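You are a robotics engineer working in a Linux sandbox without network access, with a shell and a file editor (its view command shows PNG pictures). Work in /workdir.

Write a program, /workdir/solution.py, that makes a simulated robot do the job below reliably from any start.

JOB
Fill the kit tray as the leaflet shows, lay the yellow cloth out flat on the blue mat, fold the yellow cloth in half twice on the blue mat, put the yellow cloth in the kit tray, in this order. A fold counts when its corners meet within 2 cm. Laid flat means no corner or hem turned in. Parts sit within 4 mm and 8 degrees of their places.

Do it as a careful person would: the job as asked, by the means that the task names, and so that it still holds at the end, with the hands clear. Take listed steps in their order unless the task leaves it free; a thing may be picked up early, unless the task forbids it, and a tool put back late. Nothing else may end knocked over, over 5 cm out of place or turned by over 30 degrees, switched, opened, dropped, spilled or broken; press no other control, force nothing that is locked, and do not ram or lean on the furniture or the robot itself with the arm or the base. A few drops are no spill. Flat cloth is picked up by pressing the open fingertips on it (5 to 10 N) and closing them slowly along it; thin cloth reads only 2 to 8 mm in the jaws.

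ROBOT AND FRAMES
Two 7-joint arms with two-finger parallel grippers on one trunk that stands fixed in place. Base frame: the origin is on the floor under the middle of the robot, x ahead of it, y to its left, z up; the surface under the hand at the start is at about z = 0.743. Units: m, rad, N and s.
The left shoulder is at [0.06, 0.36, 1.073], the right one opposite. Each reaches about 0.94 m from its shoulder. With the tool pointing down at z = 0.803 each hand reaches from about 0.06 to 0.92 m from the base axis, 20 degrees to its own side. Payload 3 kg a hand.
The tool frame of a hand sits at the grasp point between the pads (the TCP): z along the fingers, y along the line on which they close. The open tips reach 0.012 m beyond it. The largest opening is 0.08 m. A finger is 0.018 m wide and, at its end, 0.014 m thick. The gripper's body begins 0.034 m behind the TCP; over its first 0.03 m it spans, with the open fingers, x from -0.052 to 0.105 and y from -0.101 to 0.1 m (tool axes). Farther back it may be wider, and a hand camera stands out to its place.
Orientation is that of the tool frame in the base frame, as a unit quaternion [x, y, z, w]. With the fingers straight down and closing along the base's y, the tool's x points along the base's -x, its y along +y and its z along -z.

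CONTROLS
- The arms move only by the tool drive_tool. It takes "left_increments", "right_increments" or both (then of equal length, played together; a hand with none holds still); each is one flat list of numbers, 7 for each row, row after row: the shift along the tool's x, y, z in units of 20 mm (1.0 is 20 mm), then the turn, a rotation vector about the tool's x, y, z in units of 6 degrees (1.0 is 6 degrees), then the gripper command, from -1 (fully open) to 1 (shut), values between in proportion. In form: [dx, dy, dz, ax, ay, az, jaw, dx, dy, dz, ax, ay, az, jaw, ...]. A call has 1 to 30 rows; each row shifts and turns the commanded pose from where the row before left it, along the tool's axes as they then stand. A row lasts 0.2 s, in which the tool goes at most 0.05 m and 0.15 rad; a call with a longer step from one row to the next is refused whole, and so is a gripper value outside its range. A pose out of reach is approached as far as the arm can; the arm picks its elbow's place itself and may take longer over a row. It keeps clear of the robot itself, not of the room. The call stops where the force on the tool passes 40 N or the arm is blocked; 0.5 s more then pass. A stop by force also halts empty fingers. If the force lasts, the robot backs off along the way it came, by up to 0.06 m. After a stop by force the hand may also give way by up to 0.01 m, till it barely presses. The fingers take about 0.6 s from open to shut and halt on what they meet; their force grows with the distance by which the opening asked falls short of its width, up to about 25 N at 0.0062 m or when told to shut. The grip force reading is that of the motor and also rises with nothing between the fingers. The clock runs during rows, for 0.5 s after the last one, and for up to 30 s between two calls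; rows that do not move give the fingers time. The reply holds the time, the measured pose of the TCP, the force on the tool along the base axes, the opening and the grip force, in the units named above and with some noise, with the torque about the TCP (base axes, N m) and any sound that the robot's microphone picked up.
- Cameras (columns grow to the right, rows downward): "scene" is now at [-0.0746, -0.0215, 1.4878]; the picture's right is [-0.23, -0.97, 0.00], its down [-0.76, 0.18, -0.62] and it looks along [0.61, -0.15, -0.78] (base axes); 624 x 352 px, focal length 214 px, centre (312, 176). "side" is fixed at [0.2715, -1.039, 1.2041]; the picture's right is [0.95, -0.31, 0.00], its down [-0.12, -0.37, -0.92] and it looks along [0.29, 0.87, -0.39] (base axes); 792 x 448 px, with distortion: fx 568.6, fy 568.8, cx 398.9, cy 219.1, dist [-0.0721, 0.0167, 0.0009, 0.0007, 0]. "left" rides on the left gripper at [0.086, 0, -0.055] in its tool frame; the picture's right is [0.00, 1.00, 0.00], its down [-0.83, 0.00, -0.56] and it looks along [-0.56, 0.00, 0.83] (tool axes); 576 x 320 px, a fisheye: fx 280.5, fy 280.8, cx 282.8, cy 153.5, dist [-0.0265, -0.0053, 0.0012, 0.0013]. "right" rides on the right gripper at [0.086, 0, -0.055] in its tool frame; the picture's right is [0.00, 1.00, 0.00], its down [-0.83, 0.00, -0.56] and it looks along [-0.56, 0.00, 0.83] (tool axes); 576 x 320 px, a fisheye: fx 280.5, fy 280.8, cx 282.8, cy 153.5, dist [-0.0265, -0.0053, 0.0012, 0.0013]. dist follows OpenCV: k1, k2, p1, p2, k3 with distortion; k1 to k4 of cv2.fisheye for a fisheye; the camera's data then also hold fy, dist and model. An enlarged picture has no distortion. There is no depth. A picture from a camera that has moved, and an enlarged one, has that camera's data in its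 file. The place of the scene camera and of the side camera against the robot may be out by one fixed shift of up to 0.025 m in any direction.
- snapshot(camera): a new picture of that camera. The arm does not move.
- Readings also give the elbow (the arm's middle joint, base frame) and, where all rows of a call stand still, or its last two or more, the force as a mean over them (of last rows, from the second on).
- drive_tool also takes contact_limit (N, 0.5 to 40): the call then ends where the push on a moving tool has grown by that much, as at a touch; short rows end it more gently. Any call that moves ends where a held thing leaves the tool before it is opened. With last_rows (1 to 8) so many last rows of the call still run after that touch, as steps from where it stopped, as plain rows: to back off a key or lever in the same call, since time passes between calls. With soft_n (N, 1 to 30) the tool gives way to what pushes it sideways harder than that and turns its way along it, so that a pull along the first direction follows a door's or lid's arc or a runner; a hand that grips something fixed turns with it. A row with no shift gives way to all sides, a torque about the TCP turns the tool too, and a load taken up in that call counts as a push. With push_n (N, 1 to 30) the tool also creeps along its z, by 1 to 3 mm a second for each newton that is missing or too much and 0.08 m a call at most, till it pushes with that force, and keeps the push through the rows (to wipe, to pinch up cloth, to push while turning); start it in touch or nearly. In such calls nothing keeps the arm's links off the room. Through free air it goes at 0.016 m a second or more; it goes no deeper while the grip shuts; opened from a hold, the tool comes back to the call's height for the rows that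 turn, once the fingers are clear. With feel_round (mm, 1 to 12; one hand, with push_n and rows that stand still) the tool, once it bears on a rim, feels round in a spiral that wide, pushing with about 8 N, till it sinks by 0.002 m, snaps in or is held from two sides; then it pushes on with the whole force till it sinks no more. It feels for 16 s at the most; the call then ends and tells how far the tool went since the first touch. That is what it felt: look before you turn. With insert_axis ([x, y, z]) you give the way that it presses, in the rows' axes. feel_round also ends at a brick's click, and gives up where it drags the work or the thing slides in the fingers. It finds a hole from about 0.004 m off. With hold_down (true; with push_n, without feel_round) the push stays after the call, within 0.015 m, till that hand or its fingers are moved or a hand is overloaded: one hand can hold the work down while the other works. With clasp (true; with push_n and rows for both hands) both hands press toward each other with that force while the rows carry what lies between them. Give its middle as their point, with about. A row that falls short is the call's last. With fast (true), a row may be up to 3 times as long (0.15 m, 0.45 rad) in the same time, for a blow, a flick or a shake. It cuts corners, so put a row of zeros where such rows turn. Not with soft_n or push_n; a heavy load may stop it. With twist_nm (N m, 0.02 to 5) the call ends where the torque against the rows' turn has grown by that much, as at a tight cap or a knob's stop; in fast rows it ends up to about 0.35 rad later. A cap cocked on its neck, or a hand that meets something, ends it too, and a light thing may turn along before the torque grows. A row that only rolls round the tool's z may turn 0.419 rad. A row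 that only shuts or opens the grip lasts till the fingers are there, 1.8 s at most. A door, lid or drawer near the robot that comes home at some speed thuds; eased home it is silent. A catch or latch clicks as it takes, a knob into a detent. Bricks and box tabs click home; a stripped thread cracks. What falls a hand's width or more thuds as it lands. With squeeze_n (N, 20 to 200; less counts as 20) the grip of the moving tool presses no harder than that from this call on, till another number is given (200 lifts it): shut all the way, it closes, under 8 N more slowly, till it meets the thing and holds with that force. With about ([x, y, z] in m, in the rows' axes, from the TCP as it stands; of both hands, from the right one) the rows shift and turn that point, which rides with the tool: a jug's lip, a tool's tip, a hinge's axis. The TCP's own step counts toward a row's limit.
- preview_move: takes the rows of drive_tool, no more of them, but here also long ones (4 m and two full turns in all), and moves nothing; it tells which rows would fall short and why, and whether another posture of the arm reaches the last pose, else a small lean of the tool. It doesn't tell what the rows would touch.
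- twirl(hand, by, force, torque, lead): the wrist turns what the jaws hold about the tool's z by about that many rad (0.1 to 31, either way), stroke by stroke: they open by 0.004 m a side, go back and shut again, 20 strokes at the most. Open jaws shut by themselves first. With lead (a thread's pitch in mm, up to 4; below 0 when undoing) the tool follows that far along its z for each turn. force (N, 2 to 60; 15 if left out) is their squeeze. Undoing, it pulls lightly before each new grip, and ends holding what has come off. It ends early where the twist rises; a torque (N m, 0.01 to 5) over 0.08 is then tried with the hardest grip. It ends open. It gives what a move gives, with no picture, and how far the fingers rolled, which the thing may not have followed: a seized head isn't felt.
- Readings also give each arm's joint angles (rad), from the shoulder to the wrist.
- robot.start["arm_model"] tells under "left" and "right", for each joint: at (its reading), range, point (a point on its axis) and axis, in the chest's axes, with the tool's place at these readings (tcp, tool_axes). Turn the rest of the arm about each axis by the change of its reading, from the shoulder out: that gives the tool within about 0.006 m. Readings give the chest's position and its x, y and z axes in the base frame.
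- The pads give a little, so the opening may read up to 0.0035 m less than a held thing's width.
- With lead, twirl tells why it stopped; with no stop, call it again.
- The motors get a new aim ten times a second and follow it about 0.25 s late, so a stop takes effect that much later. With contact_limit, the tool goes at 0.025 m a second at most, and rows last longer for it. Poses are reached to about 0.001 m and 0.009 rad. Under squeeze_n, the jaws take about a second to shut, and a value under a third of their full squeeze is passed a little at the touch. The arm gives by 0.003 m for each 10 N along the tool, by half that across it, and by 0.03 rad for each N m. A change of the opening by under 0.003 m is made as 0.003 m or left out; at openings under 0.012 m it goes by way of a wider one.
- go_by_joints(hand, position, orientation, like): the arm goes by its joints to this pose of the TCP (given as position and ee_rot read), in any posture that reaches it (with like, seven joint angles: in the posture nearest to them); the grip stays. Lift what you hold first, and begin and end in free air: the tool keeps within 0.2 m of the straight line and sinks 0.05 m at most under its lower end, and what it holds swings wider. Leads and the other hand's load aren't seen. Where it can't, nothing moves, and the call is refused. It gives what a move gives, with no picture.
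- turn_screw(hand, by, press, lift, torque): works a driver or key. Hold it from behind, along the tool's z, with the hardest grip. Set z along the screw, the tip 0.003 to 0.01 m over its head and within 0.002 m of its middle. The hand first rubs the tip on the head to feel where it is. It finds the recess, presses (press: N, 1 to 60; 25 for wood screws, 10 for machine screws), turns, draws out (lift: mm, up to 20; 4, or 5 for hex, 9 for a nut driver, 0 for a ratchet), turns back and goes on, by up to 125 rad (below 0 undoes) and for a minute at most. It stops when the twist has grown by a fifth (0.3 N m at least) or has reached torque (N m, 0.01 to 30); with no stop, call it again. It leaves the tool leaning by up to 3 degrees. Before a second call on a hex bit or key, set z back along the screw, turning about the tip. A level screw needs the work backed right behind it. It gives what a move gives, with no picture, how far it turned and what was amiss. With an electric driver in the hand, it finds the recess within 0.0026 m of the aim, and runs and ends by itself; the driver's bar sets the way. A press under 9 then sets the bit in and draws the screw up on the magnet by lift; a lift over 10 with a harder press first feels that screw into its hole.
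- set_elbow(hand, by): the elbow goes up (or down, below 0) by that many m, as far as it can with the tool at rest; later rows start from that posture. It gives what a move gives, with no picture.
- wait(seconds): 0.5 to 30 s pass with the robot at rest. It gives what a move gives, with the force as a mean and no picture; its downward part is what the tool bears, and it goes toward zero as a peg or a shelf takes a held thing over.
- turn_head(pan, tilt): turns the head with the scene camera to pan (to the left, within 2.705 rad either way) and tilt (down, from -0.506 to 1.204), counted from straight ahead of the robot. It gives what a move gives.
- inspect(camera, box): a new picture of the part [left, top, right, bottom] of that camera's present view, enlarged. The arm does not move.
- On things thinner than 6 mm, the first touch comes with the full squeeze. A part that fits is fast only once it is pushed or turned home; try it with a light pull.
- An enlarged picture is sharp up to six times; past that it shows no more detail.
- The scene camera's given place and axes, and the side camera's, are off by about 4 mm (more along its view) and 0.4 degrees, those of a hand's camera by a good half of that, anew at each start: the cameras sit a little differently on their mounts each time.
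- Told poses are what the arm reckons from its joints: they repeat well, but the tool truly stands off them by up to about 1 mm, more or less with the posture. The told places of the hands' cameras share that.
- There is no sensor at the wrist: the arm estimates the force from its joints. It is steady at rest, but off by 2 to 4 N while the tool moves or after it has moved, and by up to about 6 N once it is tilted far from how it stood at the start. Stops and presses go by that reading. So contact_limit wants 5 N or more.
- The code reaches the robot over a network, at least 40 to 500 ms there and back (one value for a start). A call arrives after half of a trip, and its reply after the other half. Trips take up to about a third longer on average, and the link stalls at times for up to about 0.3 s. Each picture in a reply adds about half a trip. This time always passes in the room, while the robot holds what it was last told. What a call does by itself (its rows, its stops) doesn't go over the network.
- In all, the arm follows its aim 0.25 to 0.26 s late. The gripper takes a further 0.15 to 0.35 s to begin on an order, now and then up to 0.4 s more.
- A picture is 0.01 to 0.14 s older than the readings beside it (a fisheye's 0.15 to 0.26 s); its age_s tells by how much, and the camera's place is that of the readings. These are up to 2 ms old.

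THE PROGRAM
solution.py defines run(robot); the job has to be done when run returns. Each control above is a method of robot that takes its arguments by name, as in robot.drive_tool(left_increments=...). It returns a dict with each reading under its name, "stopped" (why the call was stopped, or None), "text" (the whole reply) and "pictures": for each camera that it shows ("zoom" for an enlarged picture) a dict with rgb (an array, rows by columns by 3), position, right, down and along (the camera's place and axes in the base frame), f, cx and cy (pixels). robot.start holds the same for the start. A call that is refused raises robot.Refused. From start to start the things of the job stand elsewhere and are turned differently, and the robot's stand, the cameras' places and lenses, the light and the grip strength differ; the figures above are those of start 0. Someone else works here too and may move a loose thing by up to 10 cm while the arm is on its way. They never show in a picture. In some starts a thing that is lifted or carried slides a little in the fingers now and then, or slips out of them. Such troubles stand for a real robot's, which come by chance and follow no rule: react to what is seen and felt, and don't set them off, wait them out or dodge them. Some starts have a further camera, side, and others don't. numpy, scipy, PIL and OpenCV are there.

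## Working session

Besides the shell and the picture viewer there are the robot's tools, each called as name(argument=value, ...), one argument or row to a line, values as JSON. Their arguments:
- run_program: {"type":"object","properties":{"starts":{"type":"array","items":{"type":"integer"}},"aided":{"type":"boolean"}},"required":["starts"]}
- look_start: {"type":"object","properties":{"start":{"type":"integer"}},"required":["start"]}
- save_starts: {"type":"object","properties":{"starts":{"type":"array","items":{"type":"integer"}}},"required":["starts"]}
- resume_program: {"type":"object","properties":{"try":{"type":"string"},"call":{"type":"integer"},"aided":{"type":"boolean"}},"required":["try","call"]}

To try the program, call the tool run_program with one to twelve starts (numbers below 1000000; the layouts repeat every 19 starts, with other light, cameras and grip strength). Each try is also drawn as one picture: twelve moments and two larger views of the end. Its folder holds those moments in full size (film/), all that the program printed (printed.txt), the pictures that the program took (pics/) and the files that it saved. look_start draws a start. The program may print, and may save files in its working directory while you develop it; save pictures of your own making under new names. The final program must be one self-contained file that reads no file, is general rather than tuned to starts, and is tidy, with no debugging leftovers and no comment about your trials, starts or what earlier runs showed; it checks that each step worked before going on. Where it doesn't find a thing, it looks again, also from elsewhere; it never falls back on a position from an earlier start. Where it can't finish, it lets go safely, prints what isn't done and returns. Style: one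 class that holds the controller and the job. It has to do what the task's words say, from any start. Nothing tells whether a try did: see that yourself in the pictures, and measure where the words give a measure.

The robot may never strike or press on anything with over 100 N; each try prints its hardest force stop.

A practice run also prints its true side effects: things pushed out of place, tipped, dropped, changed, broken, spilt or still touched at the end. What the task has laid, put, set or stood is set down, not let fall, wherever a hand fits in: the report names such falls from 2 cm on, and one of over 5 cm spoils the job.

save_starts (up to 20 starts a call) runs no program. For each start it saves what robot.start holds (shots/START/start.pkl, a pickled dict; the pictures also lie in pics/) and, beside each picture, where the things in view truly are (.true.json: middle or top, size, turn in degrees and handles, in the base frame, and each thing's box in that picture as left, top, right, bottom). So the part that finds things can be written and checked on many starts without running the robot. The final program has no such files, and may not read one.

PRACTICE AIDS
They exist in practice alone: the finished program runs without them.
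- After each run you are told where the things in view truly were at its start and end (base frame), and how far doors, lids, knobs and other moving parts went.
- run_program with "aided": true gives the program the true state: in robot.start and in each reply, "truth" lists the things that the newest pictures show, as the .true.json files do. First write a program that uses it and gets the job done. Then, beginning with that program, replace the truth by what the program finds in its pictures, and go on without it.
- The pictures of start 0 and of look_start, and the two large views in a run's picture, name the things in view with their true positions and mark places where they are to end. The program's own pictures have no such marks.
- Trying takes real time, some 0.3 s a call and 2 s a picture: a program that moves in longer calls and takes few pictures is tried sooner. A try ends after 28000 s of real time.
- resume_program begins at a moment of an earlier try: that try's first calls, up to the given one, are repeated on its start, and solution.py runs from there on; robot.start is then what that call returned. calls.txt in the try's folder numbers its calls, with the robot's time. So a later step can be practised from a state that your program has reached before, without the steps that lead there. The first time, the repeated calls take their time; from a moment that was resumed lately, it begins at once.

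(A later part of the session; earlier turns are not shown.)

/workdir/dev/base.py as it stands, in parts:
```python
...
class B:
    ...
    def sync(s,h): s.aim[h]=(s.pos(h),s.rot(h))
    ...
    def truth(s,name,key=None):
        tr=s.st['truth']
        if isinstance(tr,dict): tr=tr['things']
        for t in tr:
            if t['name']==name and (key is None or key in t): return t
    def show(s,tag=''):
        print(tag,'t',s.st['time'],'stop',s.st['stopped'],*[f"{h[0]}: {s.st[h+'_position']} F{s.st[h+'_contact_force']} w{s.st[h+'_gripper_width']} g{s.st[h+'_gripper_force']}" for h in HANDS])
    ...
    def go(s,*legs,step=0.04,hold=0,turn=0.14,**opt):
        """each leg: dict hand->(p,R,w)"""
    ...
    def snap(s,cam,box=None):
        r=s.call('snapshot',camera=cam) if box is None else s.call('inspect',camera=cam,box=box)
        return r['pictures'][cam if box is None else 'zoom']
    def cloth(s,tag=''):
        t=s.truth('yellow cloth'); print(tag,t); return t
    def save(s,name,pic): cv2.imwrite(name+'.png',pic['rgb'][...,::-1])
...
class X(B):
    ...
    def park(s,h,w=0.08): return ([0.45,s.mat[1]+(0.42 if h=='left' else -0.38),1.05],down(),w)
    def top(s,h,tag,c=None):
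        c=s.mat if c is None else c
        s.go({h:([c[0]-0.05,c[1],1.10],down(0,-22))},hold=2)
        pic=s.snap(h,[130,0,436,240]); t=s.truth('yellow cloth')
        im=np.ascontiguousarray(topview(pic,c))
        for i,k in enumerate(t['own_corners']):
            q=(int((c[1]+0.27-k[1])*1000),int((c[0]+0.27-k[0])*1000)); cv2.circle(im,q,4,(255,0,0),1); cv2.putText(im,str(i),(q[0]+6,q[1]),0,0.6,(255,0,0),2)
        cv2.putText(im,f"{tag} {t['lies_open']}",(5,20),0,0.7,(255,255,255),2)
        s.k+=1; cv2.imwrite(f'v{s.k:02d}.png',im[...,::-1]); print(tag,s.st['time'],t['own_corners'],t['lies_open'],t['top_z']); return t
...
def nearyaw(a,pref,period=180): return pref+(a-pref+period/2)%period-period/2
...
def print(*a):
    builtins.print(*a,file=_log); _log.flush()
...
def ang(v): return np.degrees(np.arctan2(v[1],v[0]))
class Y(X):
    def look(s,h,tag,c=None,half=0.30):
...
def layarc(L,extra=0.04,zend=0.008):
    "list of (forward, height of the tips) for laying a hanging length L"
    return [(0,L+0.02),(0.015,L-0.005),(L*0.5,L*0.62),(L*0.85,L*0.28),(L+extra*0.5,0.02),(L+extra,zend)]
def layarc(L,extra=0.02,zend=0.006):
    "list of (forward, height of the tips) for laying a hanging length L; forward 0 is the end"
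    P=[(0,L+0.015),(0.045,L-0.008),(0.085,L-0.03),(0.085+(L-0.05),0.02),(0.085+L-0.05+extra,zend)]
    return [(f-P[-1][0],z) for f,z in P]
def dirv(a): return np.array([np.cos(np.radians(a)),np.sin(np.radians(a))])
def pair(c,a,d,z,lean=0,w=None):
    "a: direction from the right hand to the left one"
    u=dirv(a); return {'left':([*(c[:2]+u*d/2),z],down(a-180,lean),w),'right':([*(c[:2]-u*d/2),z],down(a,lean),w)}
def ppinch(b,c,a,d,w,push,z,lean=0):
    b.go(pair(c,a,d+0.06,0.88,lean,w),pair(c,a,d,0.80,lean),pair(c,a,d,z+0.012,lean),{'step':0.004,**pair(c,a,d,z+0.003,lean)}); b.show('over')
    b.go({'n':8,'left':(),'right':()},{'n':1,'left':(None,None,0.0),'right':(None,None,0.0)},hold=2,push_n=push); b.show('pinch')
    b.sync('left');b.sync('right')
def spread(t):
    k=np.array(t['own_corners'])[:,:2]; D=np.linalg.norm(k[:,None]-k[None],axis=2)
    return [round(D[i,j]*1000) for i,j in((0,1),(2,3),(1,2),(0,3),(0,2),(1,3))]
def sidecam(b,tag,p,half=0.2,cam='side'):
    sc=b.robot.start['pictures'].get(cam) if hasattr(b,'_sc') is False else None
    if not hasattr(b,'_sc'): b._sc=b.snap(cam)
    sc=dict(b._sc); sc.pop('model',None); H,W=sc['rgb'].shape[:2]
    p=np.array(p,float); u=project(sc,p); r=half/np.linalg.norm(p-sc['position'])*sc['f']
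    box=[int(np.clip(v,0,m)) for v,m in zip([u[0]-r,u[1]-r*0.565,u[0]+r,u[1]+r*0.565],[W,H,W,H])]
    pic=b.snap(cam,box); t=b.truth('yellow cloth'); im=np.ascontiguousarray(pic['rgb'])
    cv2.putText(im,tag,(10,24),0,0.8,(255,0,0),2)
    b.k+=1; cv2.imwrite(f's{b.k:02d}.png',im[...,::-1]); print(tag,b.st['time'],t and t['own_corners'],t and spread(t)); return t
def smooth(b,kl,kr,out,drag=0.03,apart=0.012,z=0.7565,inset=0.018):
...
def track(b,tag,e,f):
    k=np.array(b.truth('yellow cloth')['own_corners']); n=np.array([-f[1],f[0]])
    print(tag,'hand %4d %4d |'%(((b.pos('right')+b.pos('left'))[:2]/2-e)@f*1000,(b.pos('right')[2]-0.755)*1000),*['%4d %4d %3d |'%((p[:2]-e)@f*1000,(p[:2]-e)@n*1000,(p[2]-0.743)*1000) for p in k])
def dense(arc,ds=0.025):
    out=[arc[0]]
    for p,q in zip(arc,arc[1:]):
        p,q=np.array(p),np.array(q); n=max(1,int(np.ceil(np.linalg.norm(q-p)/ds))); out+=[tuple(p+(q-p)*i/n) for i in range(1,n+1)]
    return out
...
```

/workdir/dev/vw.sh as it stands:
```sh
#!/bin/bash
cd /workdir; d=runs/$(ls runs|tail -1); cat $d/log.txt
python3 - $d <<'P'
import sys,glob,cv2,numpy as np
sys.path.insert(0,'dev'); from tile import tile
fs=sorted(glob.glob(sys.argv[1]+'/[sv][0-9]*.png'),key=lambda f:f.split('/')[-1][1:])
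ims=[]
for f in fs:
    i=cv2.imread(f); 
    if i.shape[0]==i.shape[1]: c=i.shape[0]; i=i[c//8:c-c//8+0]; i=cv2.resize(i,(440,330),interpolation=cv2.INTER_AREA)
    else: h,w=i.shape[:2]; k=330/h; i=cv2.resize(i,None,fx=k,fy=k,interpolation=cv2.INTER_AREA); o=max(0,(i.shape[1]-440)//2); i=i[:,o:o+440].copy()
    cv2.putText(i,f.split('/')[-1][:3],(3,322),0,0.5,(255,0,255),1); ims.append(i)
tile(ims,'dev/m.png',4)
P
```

View /workdir/dev/m.png

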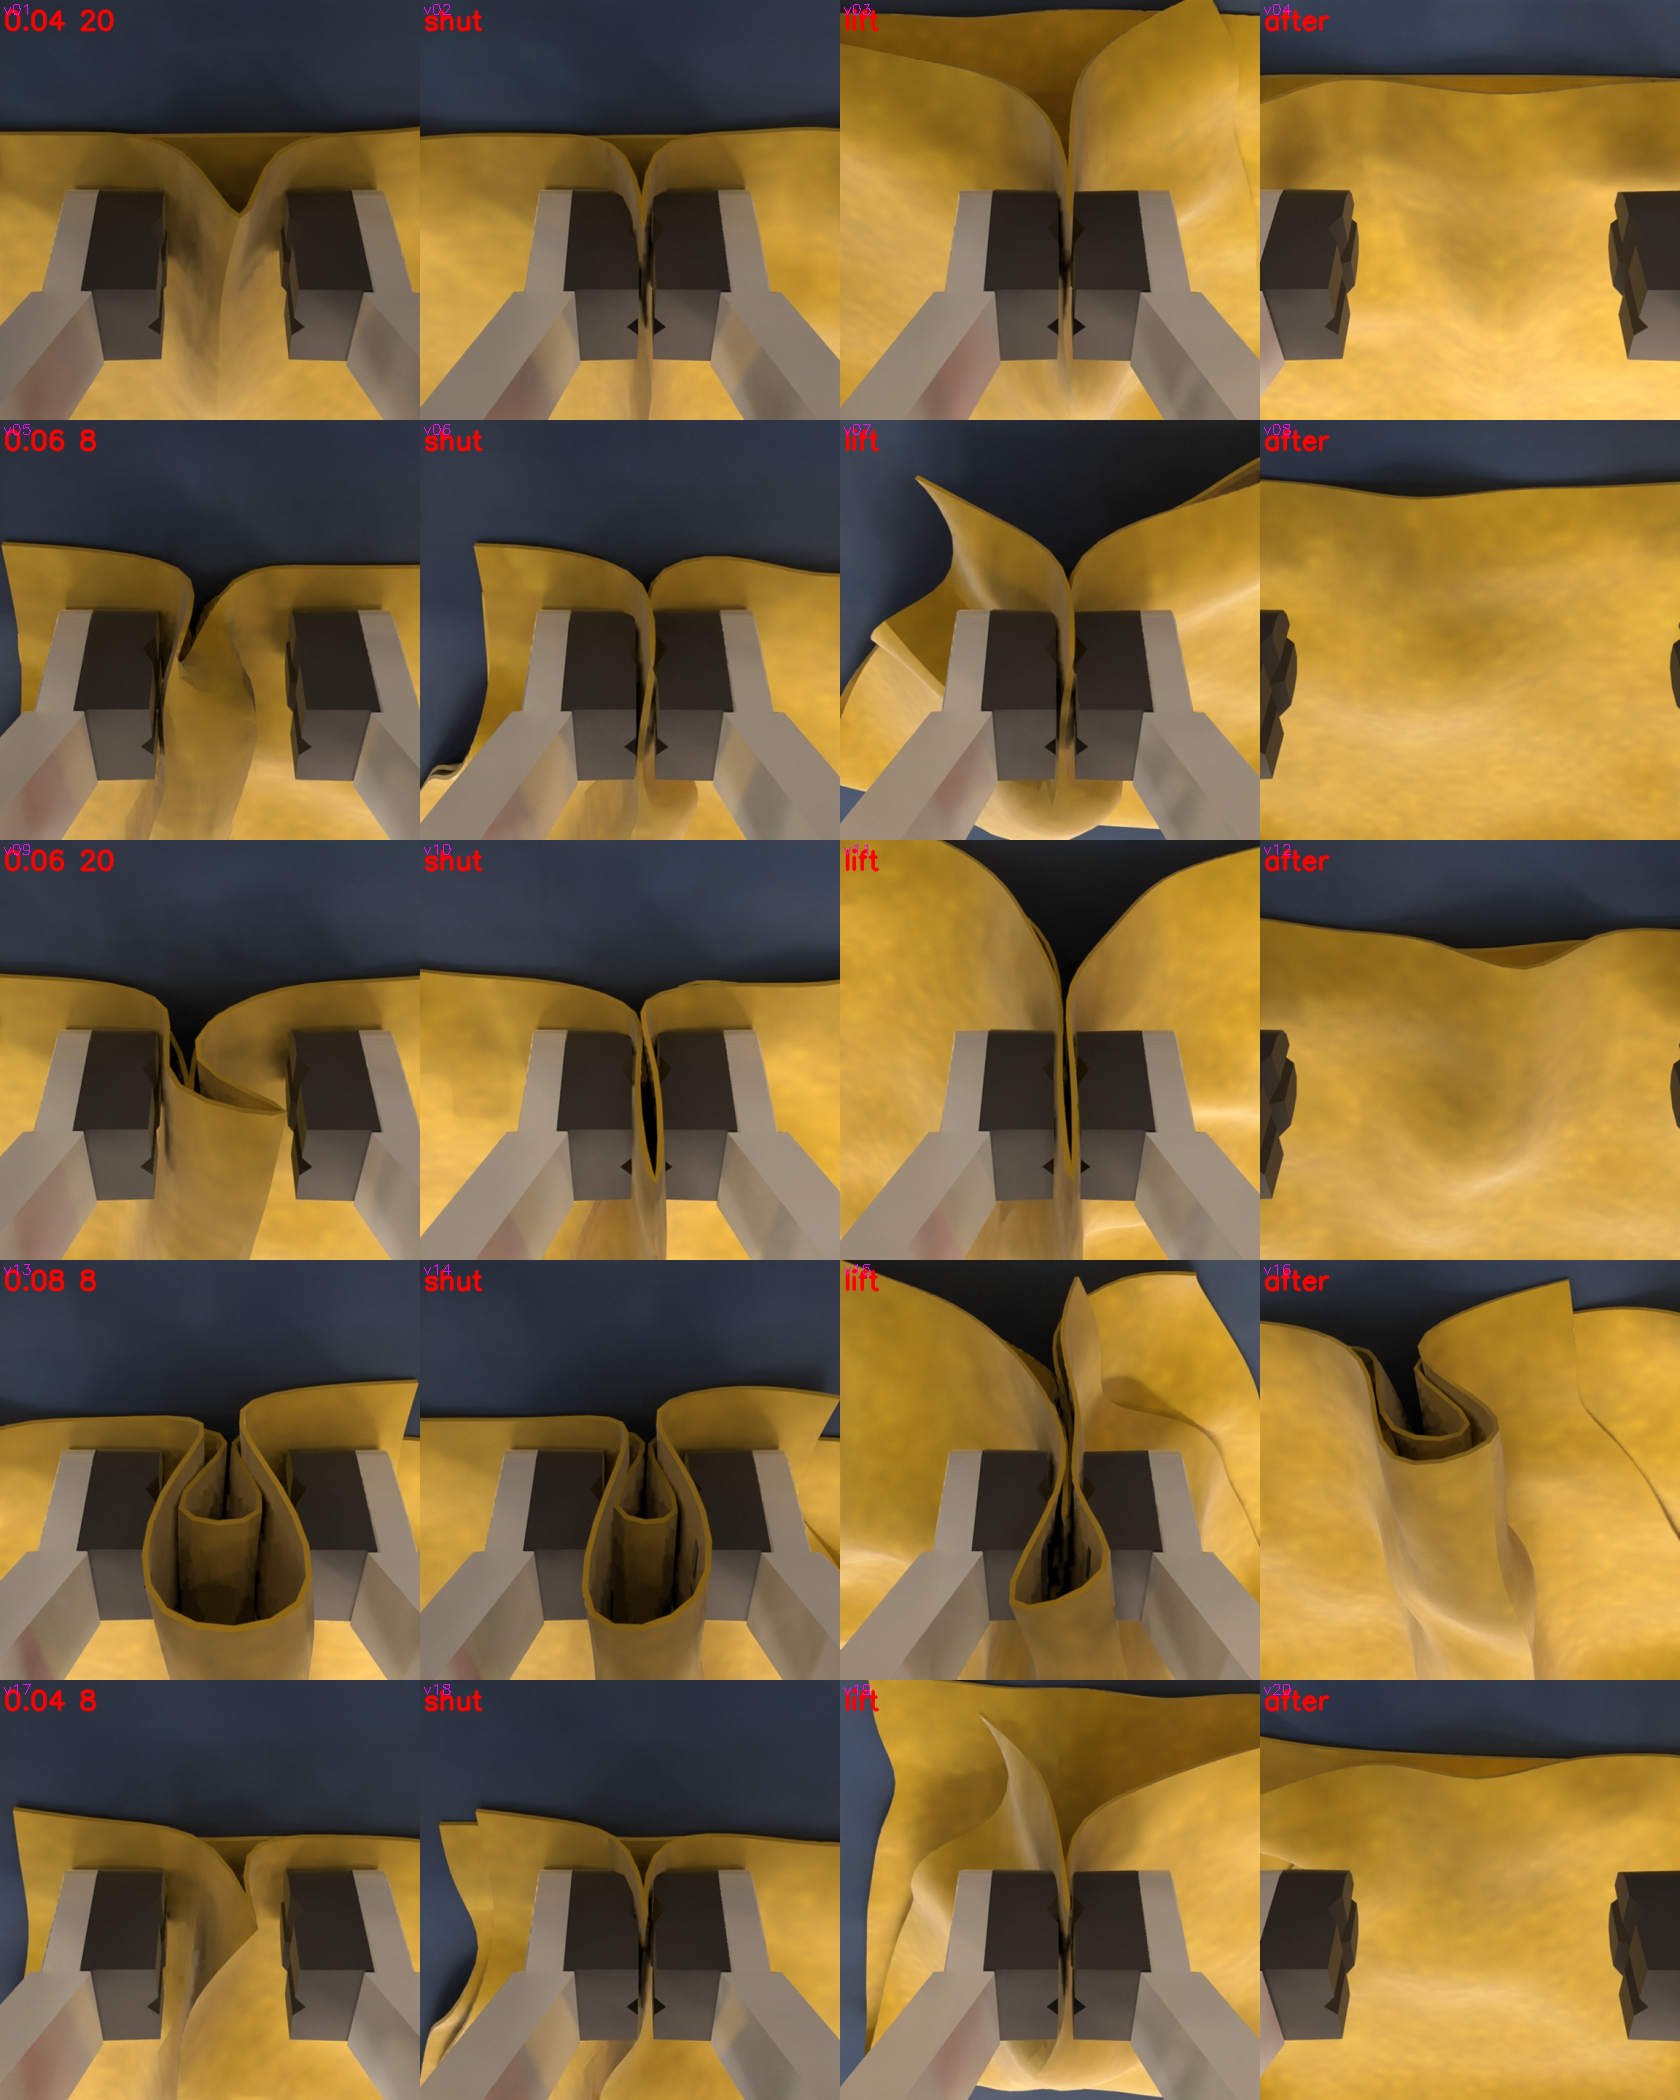

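```bash
cd /workdir; cat >> dev/base.py <<'E'
def jawshot(b,h,tag,box=(183,150,383,300)):
    pic=b.snap(h,list(box)); im=np.ascontiguousarray(pic['rgb']); t=b.truth('yellow cloth')
    cv2.putText(im,tag,(5,30),0,1,(255,0,0),2); b.k+=1; cv2.imwrite(f's{b.k:02d}.png',im[...,::-1]); return np.array(t['own_corners'])
def hpinch(b,h,p,R,w,push,z,n=1):
    b.go({h:([*p[:2],z+0.012],R,w)},{'step':0.004,h:([*p[:2],z+0.002],)})
    b.go({'n':6,h:()},{'n':n,h:(None,None,0.0)},hold=3,push_n=push); b.sync(h); b.show('pinch '+h)
E
cat > dev/e16.py <<'E'
def run(robot):
    b=Y(robot); t0=time.time(); m=b.mat
    t,P=b.look('right','fold1',c=m)
    (cx,cy),(s1,s2),th=cv2.minAreaRect((P*1000).astype(np.float32)); print(s1,s2,th)
    a=nearyaw(th if s1<s2 else th+90,90); c=np.array([cx,cy])/1000-dirv(a)*0.003; d=min(s1,s2)/1000-0.042; lean=10
    f=dirv(a-90); track(b,'start',c,f)
    b.go(pair(c,a,0.35,0.95,lean,0.04),pair(c,a,d+0.04,0.85,lean),pair(c,a,d,0.79,lean)); G=pair(c,a,d,0.79,lean)
    hpinch(b,'right',G['right'][0],G['right'][1],0.04,8,0.7565); jawshot(b,'left','r shut'); jawshot(b,'right','r shut'); track(b,'rshut',c,f)
    b.go({'right':(b.aim['right'][0]+[0,0,0.025],)},step=0.01); jawshot(b,'left','r lifted'); track(b,'rlift',c,f); sidecam(b,'r lifted',[*c,0.76],0.2)
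    hpinch(b,'left',G['left'][0],G['left'][1],0.045,8,0.7565); jawshot(b,'left','l shut'); track(b,'lshut',c,f)
    b.go(pair(c,a,d,0.80,lean),step=0.01); jawshot(b,'left','lifted'); L=0.135
    a1=45; f=dirv(a1-90); e=m[:2]+[0.0,0.0]+f*0.07; arc=layarc(L)
    b.go(pair(c,a,d,0.92,lean),pair(e+f*arc[0][0],a1,d,0.92,lean),hold=5,step=0.02); sidecam(b,'hang',[*(e+f*arc[0][0]),0.85],0.2); b.show('hang'); track(b,'hang',e,f); jawshot(b,'left','hang')
    for i,(s,z) in enumerate(dense(arc)):
        b.go(pair(e+f*s,a1,d,0.7585+z,lean),step=0.008); track(b,'lay',e,f)
        if i in(4,): sidecam(b,'lay',[*(e+f*-0.1),0.8],0.2)
    b.go(pair(e,a1,d,0.7645,lean,w=0.025),pair(e,a1,d+0.02,0.88,lean),{'left':b.park('left')},step=0.02); track(b,'end',e,f)
    t,P=b.look('right','fold2',c=m); print(spread(t)); sidecam(b,'fold2',[*(e+f*-0.07),0.75],0.15)
    print('real',time.time()-t0)
E
cat dev/base.py dev/e16.py > solution.py
```

```text
(no output)
```

resume_program(
  try="010_start9",
  call=88,
  aided=true,
)

```text
start 9: the program ran to its end; ended at 319 s after 36 calls; force stops 0; side effects: none; picture: runs/018_start9/film.png
truly, at the start (base frame, m): green service fuse middle [0.479, 0.261, 0.765], turned -166.0 degrees; red service fuse middle [0.541, 0.485, 0.765], turned -65.0 degrees; blue service fuse middle [0.476, 0.374, 0.765], turned -56.0 degrees; yellow service fuse middle [0.426, 0.331, 0.765], turned 90.0 degrees; purple tape roll middle [0.379, 0.45, 0.749], turned 112.0 degrees; yellow cloth middle [0.679, 0.313, 0.76], its own corners [[0.693, 0.427, 0.741], [0.664, 0.343, 0.741], [0.627, 0.194, 0.744], [0.613, 0.242, 0.741]], 22% lying open; blue mat top [0.56, 0.03, 0.743], turned -90.0 degrees; kit tray top [0.49, -0.315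, 0.744], turned -90.0 degrees; kit tray middle [0.53, -0.315, 0.76], turned -90.0 degrees
truly, at the end (base frame, m): green service fuse middle [0.479, 0.261, 0.765], turned -166.0 degrees; red service fuse middle [0.541, 0.485, 0.765], turned -65.0 degrees; blue service fuse middle [0.476, 0.374, 0.765], turned -56.0 degrees; yellow service fuse middle [0.426, 0.331, 0.765], turned 90.0 degrees; purple tape roll middle [0.379, 0.45, 0.749], turned 112.0 degrees; yellow cloth middle [0.528, 0.001, 0.751], its own corners [[0.437, -0.043, 0.75], [0.549, 0.095, 0.751], [0.572, 0.13, 0.746], [0.412, 0.029, 0.744]], 35% lying open; blue mat top [0.56, 0.03, 0.743], turned -90.0 degrees; kit tray top [0.49, -0.315, 0.744], turned -90.0 degrees
```

```bash
cd /workdir; dev/vw.sh
```

```text
fold1 249.6 [[0.704, -0.016, 0.752], [0.703, -0.009, 0.746], [0.498, 0.2, 0.747], [0.505, 0.189, 0.744]] 0.5 0.759
146.28359985351562 297.4237976074219 44.28132629394531
start hand -171  375 |  151   69   9 |  145   73   3 | -146   72   4 | -134   69   1 |
pinch right t 262.3 stop None l: [0.5873, 0.0809, 0.7906] F[0.2, 1.2, -0.5] w0.039 g0.0 r: [0.513, 0.0096, 0.7579] F[-0.2, -2.4, 8.1] w0.002 g26.7
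rshut hand    0    2 |  151   57   8 |  144   62   2 | -143   61   4 | -134   62   1 |
rlift hand    0   24 |  150   49   8 |  143   53   2 | -141   59   4 | -131   61   1 |
r lifted 265.3 [[0.689, -0.029, 0.751], [0.687, -0.021, 0.745], [0.493, 0.187, 0.747], [0.501, 0.181, 0.744]] [8, 10, 284, 282, 292, 275]
pinch left t 277.1 stop None l: [0.5877, 0.0804, 0.7585] F[-0.1, -0.1, 8.1] w0.0025 g4.5 r: [0.5123, 0.0091, 0.7792] F[-0.7, 0.0, -1.2] w0.002 g25.8
lshut hand    0   24 |  148   50   9 |  129   61   1 | -125   72   4 | -124   66   1 |
hang 285.0 [[0.444, -0.007, 0.745], [0.515, 0.131, 0.772], [0.529, 0.163, 0.775], [0.452, 0.061, 0.744]] [155, 128, 35, 68, 190, 94]
hang t 285.0 stop None l: [0.5162, 0.1459, 0.9167] F[-0.4, -0.3, 0.9] w0.0022 g3.9 r: [0.4439, 0.0721, 0.9169] F[0.0, -2.4, -0.8] w0.002 g25.9
hang hand -182  161 | -125 -108   2 | -173   39  29 | -185   72  32 | -168  -54   1 |
lay hand -182  147 | -122 -117   7 | -176   38  14 | -183   70  17 | -168  -54   1 |
lay hand -162  138 | -120 -123  10 | -156   39   5 | -165   71   8 | -168  -54   1 |
lay hand -142  129 | -121 -123  10 | -149   36   2 | -148   71   1 | -168  -54   1 |
lay hand -124  118 | -120 -124  10 | -143   33  12 | -148   68   1 | -168  -54   0 |
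lay hand -107  106 | -120 -124   9 | -137   31  15 | -144   69   1 | -168  -54   0 |
lay 294.2 [[0.436, -0.022, 0.752], [0.535, 0.1, 0.758], [0.556, 0.132, 0.744], [0.452, 0.061, 0.743]] [157, 126, 38, 85, 195, 92]
lay hand  -90   89 | -119 -124   8 | -134   36  13 | -146   73   1 | -171  -55   1 |
lay hand  -73   71 | -114 -123   4 | -135   38   9 | -152   81   1 | -174  -57   1 |
lay hand  -55   54 | -110 -126   1 | -135   41   5 | -148   86   3 | -179  -61   2 |
lay hand  -38   36 | -106 -129   1 | -134   40   6 | -147   84   2 | -179  -71   3 |
lay hand  -21   19 | -104 -135   6 | -128   40   7 | -143   80   3 | -175  -94   1 |
lay hand   -1    5 | -105 -138   7 | -123   38   4 | -128   77   2 | -172 -106   1 |
end hand -223  120 | -105 -138   7 | -123   38   8 | -132   79   3 | -173 -105   1 |
fold2 317.5 [[0.437, -0.043, 0.75], [0.549, 0.095, 0.751], [0.572, 0.13, 0.746], [0.412, 0.029, 0.744]] 0.35 0.786
[178, 189, 42, 76, 219, 152]
fold2 317.5 [[0.437, -0.043, 0.75], [0.549, 0.095, 0.751], [0.572, 0.13, 0.746], [0.412, 0.029, 0.744]] [178, 189, 42, 76, 219, 152]
real 187.90332889556885
```

View /workdir/dev/m.png

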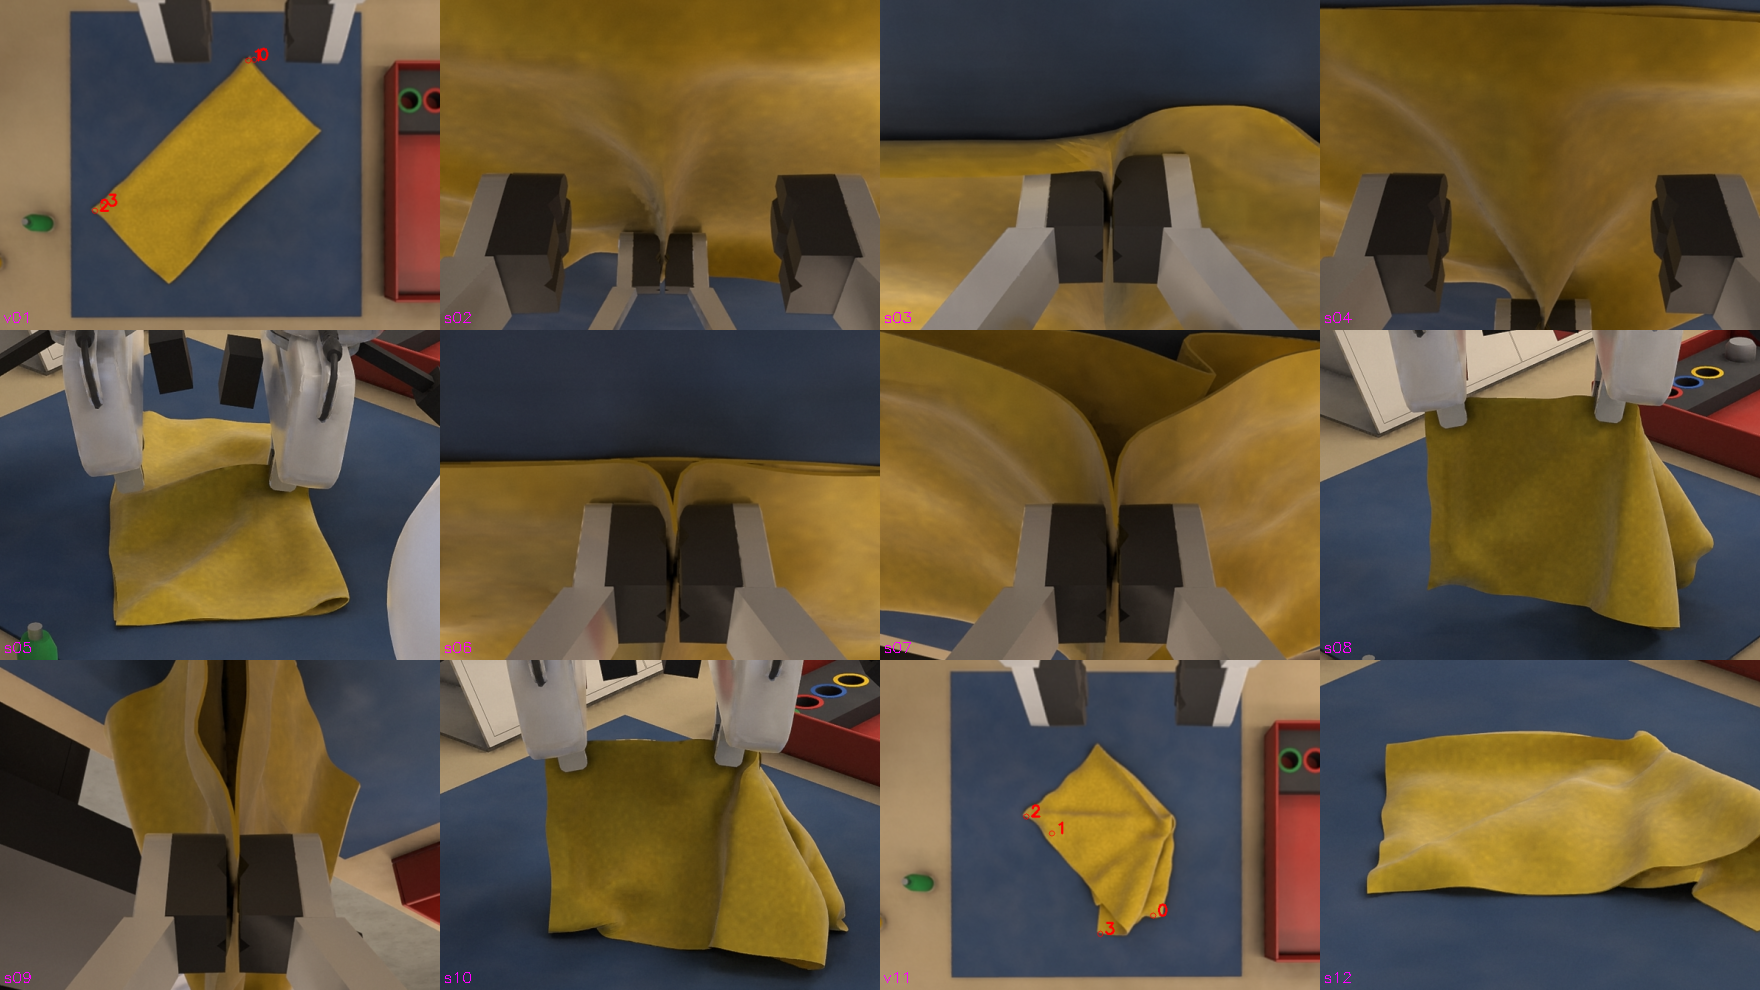

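```bash
cd /workdir; cat > dev/e17.py <<'E'
def run(robot):
    b=Y(robot); t0=time.time(); m=b.mat
    K=lambda:np.array(b.truth('yellow cloth')['own_corners'])[:,:2]
    k=K(); w=0.04
    ml,mr=(k[2]+k[3])/2,(k[0]+k[1])/2; a=ang(ml-mr); d=np.linalg.norm(ml-mr)-0.030; c=(ml+mr)/2+dirv(a-90)*0.005
    ppinch(b,c,a,d,w,8,0.7555); L=0.143; d+=0.004
    a1=135; f=dirv(a1+90); e=m[:2]+[0,0.02]+f*0.06; arc=layarc(L)
    b.go(pair(c,a,d,0.92),pair(e+f*arc[0][0],a1,d,0.92),hold=5,step=0.02); b.show('hang'); track(b,'hang',e,f)
    b.go(*[{'step':0.008 if i<3 else 0.016,**pair(e+f*s,a1,d,0.7555+z)} for i,(s,z) in enumerate(arc)]); track(b,'laid',e,f)
    b.go(pair(e,a1,d,0.7655,w=0.02),pair(e+f*0.035,a1,d,0.7655),pair(e+f*0.035,a1,d,0.88),{'left':b.park('left')},step=0.02); track(b,'end',e,f)
    b.go({'right':(None,None,0.06)})
    t,P=b.look('right','fold1',c=m); print(spread(t)); sidecam(b,'fold1',[*(e+f*-0.07),0.75],0.2)
    print('real',time.time()-t0)
E
cat dev/base.py dev/e17.py > solution.py; grep -n . runs/016_start9/calls.txt | sed -n 76,96p
```

```text
76:76 204.0 s drive_tool
77:77 207.7 s drive_tool
78:78 208.3 s inspect
79:79 212.8 s drive_tool
80:80 216.6 s drive_tool
81:81 218.7 s drive_tool
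82:82 219.3 s snapshot
83:83 220.0 s inspect
84:84 223.6 s drive_tool
85:85 227.2 s drive_tool
86:86 228.7 s drive_tool
87:87 229.1 s inspect
88:88 233.5 s drive_tool
89:89 237.2 s drive_tool
90:90 237.7 s inspect
91:91 242.7 s drive_tool
92:92 250.8 s drive_tool
93:93 257.7 s drive_tool
94:94 258.2 s inspect
95:95 264.2 s drive_tool
96:96 271.6 s drive_tool
```

```bash
cd /workdir; cat > dev/e17.py <<'E'
def run(robot):
    b=Y(robot); t0=time.time(); m=b.mat
    K=lambda:np.array(b.truth('yellow cloth')['own_corners'])[:,:2]
    k=K(); w=0.04
    ml,mr=(k[2]+k[3])/2,(k[0]+k[1])/2; a=ang(ml-mr); d=np.linalg.norm(ml-mr)-0.030; c=(ml+mr)/2+dirv(a-90)*0.005
    ppinch(b,c,a,d,w,8,0.7555); L=0.143; d+=0.004
    a1=135; f=dirv(a1+90); e=m[:2]+[0,0.02]+f*0.06; arc=layarc(L)
    b.go(pair(c,a,d,0.92),pair(e+f*arc[0][0],a1,d,0.92),hold=5,step=0.02); b.show('hang'); track(b,'hang',e,f)
    b.go(*[{'step':0.008 if i<3 else 0.016,**pair(e+f*s,a1,d,0.7555+z)} for i,(s,z) in enumerate(arc)]); track(b,'laid',e,f)
    b.go(pair(e,a1,d,0.7655,w=0.02),pair(e+f*0.035,a1,d,0.7655),pair(e+f*0.035,a1,d,0.88),{'left':b.park('left')},step=0.02); track(b,'end',e,f)
    b.go({'right':(None,None,0.06)})
    t,P=b.look('right','fold1',c=m); print(spread(t)); sidecam(b,'fold1',[*(e+f*-0.07),0.75],0.2)
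    fold2(b,P)
    print('real',time.time()-t0)
E
cat >> dev/base.py <<'E'
def hems(P):
    "centre of the strip, direction from spine to loose side (about 45), width in the middle"
    (cx,cy),(s1,s2),th=cv2.minAreaRect((P*1000).astype(np.float32)); print(s1,s2,th)
    a=nearyaw(th if s1<s2 else th+90,90); c=np.array([cx,cy])/1000; u=dirv(a); v=dirv(a-90)
    mid=P[np.abs((P-c)@v)<0.025]; s=(mid-c)@u; hi,lo=np.median(s[s>0]),np.median(s[s<0])
    return c+u*(hi+lo)/2,a,hi-lo
def fold2(b,P,w=0.04,lean=12):
    m=b.mat; c,a,W=hems(P); print('W',W); d=W-2*0.0103; f=dirv(a-90); track(b,'start',c,f)
    b.go(pair(c,a,0.35,0.95,lean,w),pair(c,a,d+0.04,0.85,lean),pair(c,a,d,0.79,lean),pair(c,a,d,0.769,lean),{'step':0.004,**pair(c,a,d,0.760,lean)})
    b.go({'n':6,'left':(),'right':()},push_n=8); b.sync('left'); b.sync('right'); jawshot(b,'left','down'); jawshot(b,'right','down'); b.show('down')
    b.go({'n':1,'left':(None,None,0.0),'right':(None,None,0.0)},hold=3,push_n=8); b.sync('left'); b.sync('right'); b.show('shut'); track(b,'shut',c,f); jawshot(b,'left','shut'); jawshot(b,'right','shut')
    b.go(pair(c,a,d,0.80,lean),step=0.01); jawshot(b,'left','lifted'); L=0.138
    a1=45; f=dirv(a1-90); e=m[:2]+[0.0,0.0]+f*0.07; arc=layarc(L)
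    b.go(pair(c,a,d,0.92,lean),pair(e+f*arc[0][0],a1,d,0.92,lean),hold=5,step=0.02); sidecam(b,'hang',[*(e+f*arc[0][0]),0.85],0.2); b.show('hang'); track(b,'hang',e,f)
    for i,(s,z) in enumerate(dense(arc)):
        b.go(pair(e+f*s,a1,d,0.7585+z,lean),step=0.008); track(b,'lay',e,f)
        if i in(4,): sidecam(b,'lay',[*(e+f*-0.1),0.8],0.2)
    b.go(pair(e,a1,d,0.7645,lean,w=0.025),pair(e,a1,d+0.02,0.88,lean),{'left':b.park('left')},step=0.02); track(b,'end',e,f)
    b.go({'right':(None,None,0.06)})
    t,P=b.look('right','fold2',c=m); print(spread(t)); sidecam(b,'fold2',[*(e+f*-0.07),0.75],0.15)
E
cat dev/base.py dev/e17.py > solution.py
```

```text
(no output)
```

resume_program(
  try="016_start9",
  call=90,
  aided=true,
)

```text
start 9: the program ran to its end; ended at 340 s after 40 calls; force stops 0; side effects: none; picture: runs/019_start9/film.png
truly, at the start (base frame, m): green service fuse middle [0.479, 0.261, 0.765], turned -166.0 degrees; red service fuse middle [0.541, 0.485, 0.765], turned -65.0 degrees; blue service fuse middle [0.476, 0.374, 0.765], turned -56.0 degrees; yellow service fuse middle [0.426, 0.331, 0.765], turned 90.0 degrees; purple tape roll middle [0.379, 0.45, 0.749], turned 112.0 degrees; yellow cloth middle [0.679, 0.313, 0.76], its own corners [[0.693, 0.427, 0.741], [0.664, 0.343, 0.741], [0.627, 0.194, 0.744], [0.613, 0.242, 0.741]], 22% lying open; blue mat top [0.56, 0.03, 0.743], turned -90.0 degrees; kit tray top [0.49, -0.315, 0.744], turned -90.0 degrees; kit tray middle [0.53, -0.315, 0.76], turned -90.0 degrees
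truly, at the end (base frame, m): green service fuse middle [0.479, 0.261, 0.765], turned -166.0 degrees; red service fuse middle [0.541, 0.485, 0.765], turned -65.0 degrees; blue service fuse middle [0.476, 0.374, 0.765], turned -56.0 degrees; yellow service fuse middle [0.426, 0.331, 0.765], turned 90.0 degrees; purple tape roll middle [0.379, 0.45, 0.749], turned 112.0 degrees; yellow cloth middle [0.56, 0.015, 0.749], its own corners [[0.534, 0.108, 0.744], [0.587, 0.093, 0.75], [0.536, 0.126, 0.744], [0.562, 0.107, 0.744]], 26% lying open; blue mat top [0.56, 0.03, 0.743], turned -90.0 degrees; kit tray top [0.49, -0.315, 0.744], turned -90.0 degrees
```

```bash
cd /workdir; dev/vw.sh
```

```text
over t 243.4 stop None l: [0.5551, 0.1918, 0.7579] F[-0.7, 0.6, 1.3] w0.039 g0.1 r: [0.5471, -0.0641, 0.7582] F[0.6, -1.8, -0.4] w0.039 g0.0
pinch t 251.4 stop None l: [0.5553, 0.1906, 0.7566] F[-1.2, 1.0, 8.1] w0.0022 g9.3 r: [0.5478, -0.0627, 0.7565] F[0.1, -0.4, 7.2] w0.0035 g4.4
hang t 257.5 stop None l: [0.5603, 0.234, 0.9177] F[1.0, -1.3, 0.7] w0.002 g9.5 r: [0.7432, 0.0492, 0.9146] F[-1.5, -0.3, -0.9] w0.0018 g26.3
hang hand -189  159 | -185  150  29 | -190  139  42 | -174 -154  45 | -177 -127  28 |
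laid hand    0    2 | -111  156  10 | -125  135   1 | -115 -161   2 | -127 -130   1 |
end hand -113  120 | -109  142  11 | -121  120   1 |  -86 -174   2 | -102 -144   1 |
fold1 276.7 [[0.696, -0.016, 0.754], [0.689, 0.008, 0.744], [0.455, 0.192, 0.745], [0.488, 0.182, 0.744]] 0.5 0.76
[25, 34, 298, 287, 318, 266]
fold1 276.7 [[0.696, -0.016, 0.754], [0.689, 0.008, 0.744], [0.455, 0.192, 0.745], [0.488, 0.182, 0.744]] [25, 34, 298, 287, 318, 266]
142.5920867919922 318.8011779785156 49.50239944458008
W 0.13808187744604505
start hand -153  370 |  160   51  11 |  139   65   1 | -158   53   2 | -126   67   1 |
down t 287.6 stop None l: [0.5787, 0.0933, 0.7585] F[-0.4, 1.4, 7.6] w0.039 g0.0 r: [0.5015, 0.0032, 0.758] F[-2.3, -2.0, 8.5] w0.0398 g0.1
shut t 295.6 stop None l: [0.5792, 0.0929, 0.7586] F[-2.6, -0.3, 9.2] w0.0027 g9.7 r: [0.5024, 0.0036, 0.7581] F[0.9, -2.1, 7.6] w0.0053 g15.5
shut hand    0    3 |  145   59   9 |  117   71   1 | -139   56   2 | -111   69   1 |
hang 303.7 [[0.516, 0.137, 0.758], [0.526, 0.147, 0.784], [0.498, 0.159, 0.76], [0.503, 0.164, 0.785]] [14, 7, 30, 30, 28, 29]
hang t 303.7 stop None l: [0.519, 0.1523, 0.9169] F[0.1, -0.1, -0.8] w0.0025 g9.0 r: [0.4367, 0.0691, 0.9158] F[-0.4, -0.5, -0.5] w0.0018 g26.2
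hang hand -185  160 | -176   44  15 | -176   58  41 | -205   47  17 | -205   54  42 |
lay hand -185  149 | -177   43   3 | -178   57  29 | -205   47   5 | -205   54  30 |
lay hand -164  139 | -178   44   1 | -159   58  20 | -193   48   1 | -188   54  21 |
lay hand -145  131 | -177   43   1 | -136   59  11 | -193   50   1 | -184   49  17 |
lay hand -127  120 | -172   43   1 | -124   58   1 | -195   51   1 | -171   53  10 |
lay hand -110  109 | -168   41   1 | -122   55   8 | -187   52   1 | -159   55   5 |
lay 312.0 [[0.52, 0.129, 0.744], [0.562, 0.106, 0.751], [0.514, 0.15, 0.744], [0.536, 0.132, 0.748]] [48, 28, 65, 16, 22, 37]
lay hand  -95   95 | -167   41   1 | -120   53  15 | -186   51   1 | -159   55   5 |
lay hand  -80   79 | -167   41   1 | -118   55  15 | -185   52   1 | -156   54   4 |
lay hand  -65   64 | -166   41   2 | -117   55  14 | -185   51   1 | -156   54   5 |
lay hand  -50   49 | -166   41   2 | -118   57  14 | -183   51   1 | -156   55   5 |
lay hand  -35   34 | -161   41   4 | -116   59  14 | -176   53   2 | -149   57   6 |
lay hand  -20   19 | -159   38   1 | -115   63  10 | -167   52   1 | -139   57   1 |
lay hand    0    7 | -140   36   1 |  -94   64   7 | -149   50   1 | -119   56   1 |
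end hand -222  121 | -143   36   1 |  -95   63   7 | -154   50   1 | -123   55   1 |
fold2 338.4 [[0.534, 0.108, 0.744], [0.587, 0.093, 0.75], [0.536, 0.126, 0.744], [0.562, 0.107, 0.744]] 0.26 0.777
[55, 32, 61, 28, 18, 29]
fold2 338.4 [[0.534, 0.108, 0.744], [0.587, 0.093, 0.75], [0.536, 0.126, 0.744], [0.562, 0.107, 0.744]] [55, 32, 61, 28, 18, 29]
real 229.24399781227112
```

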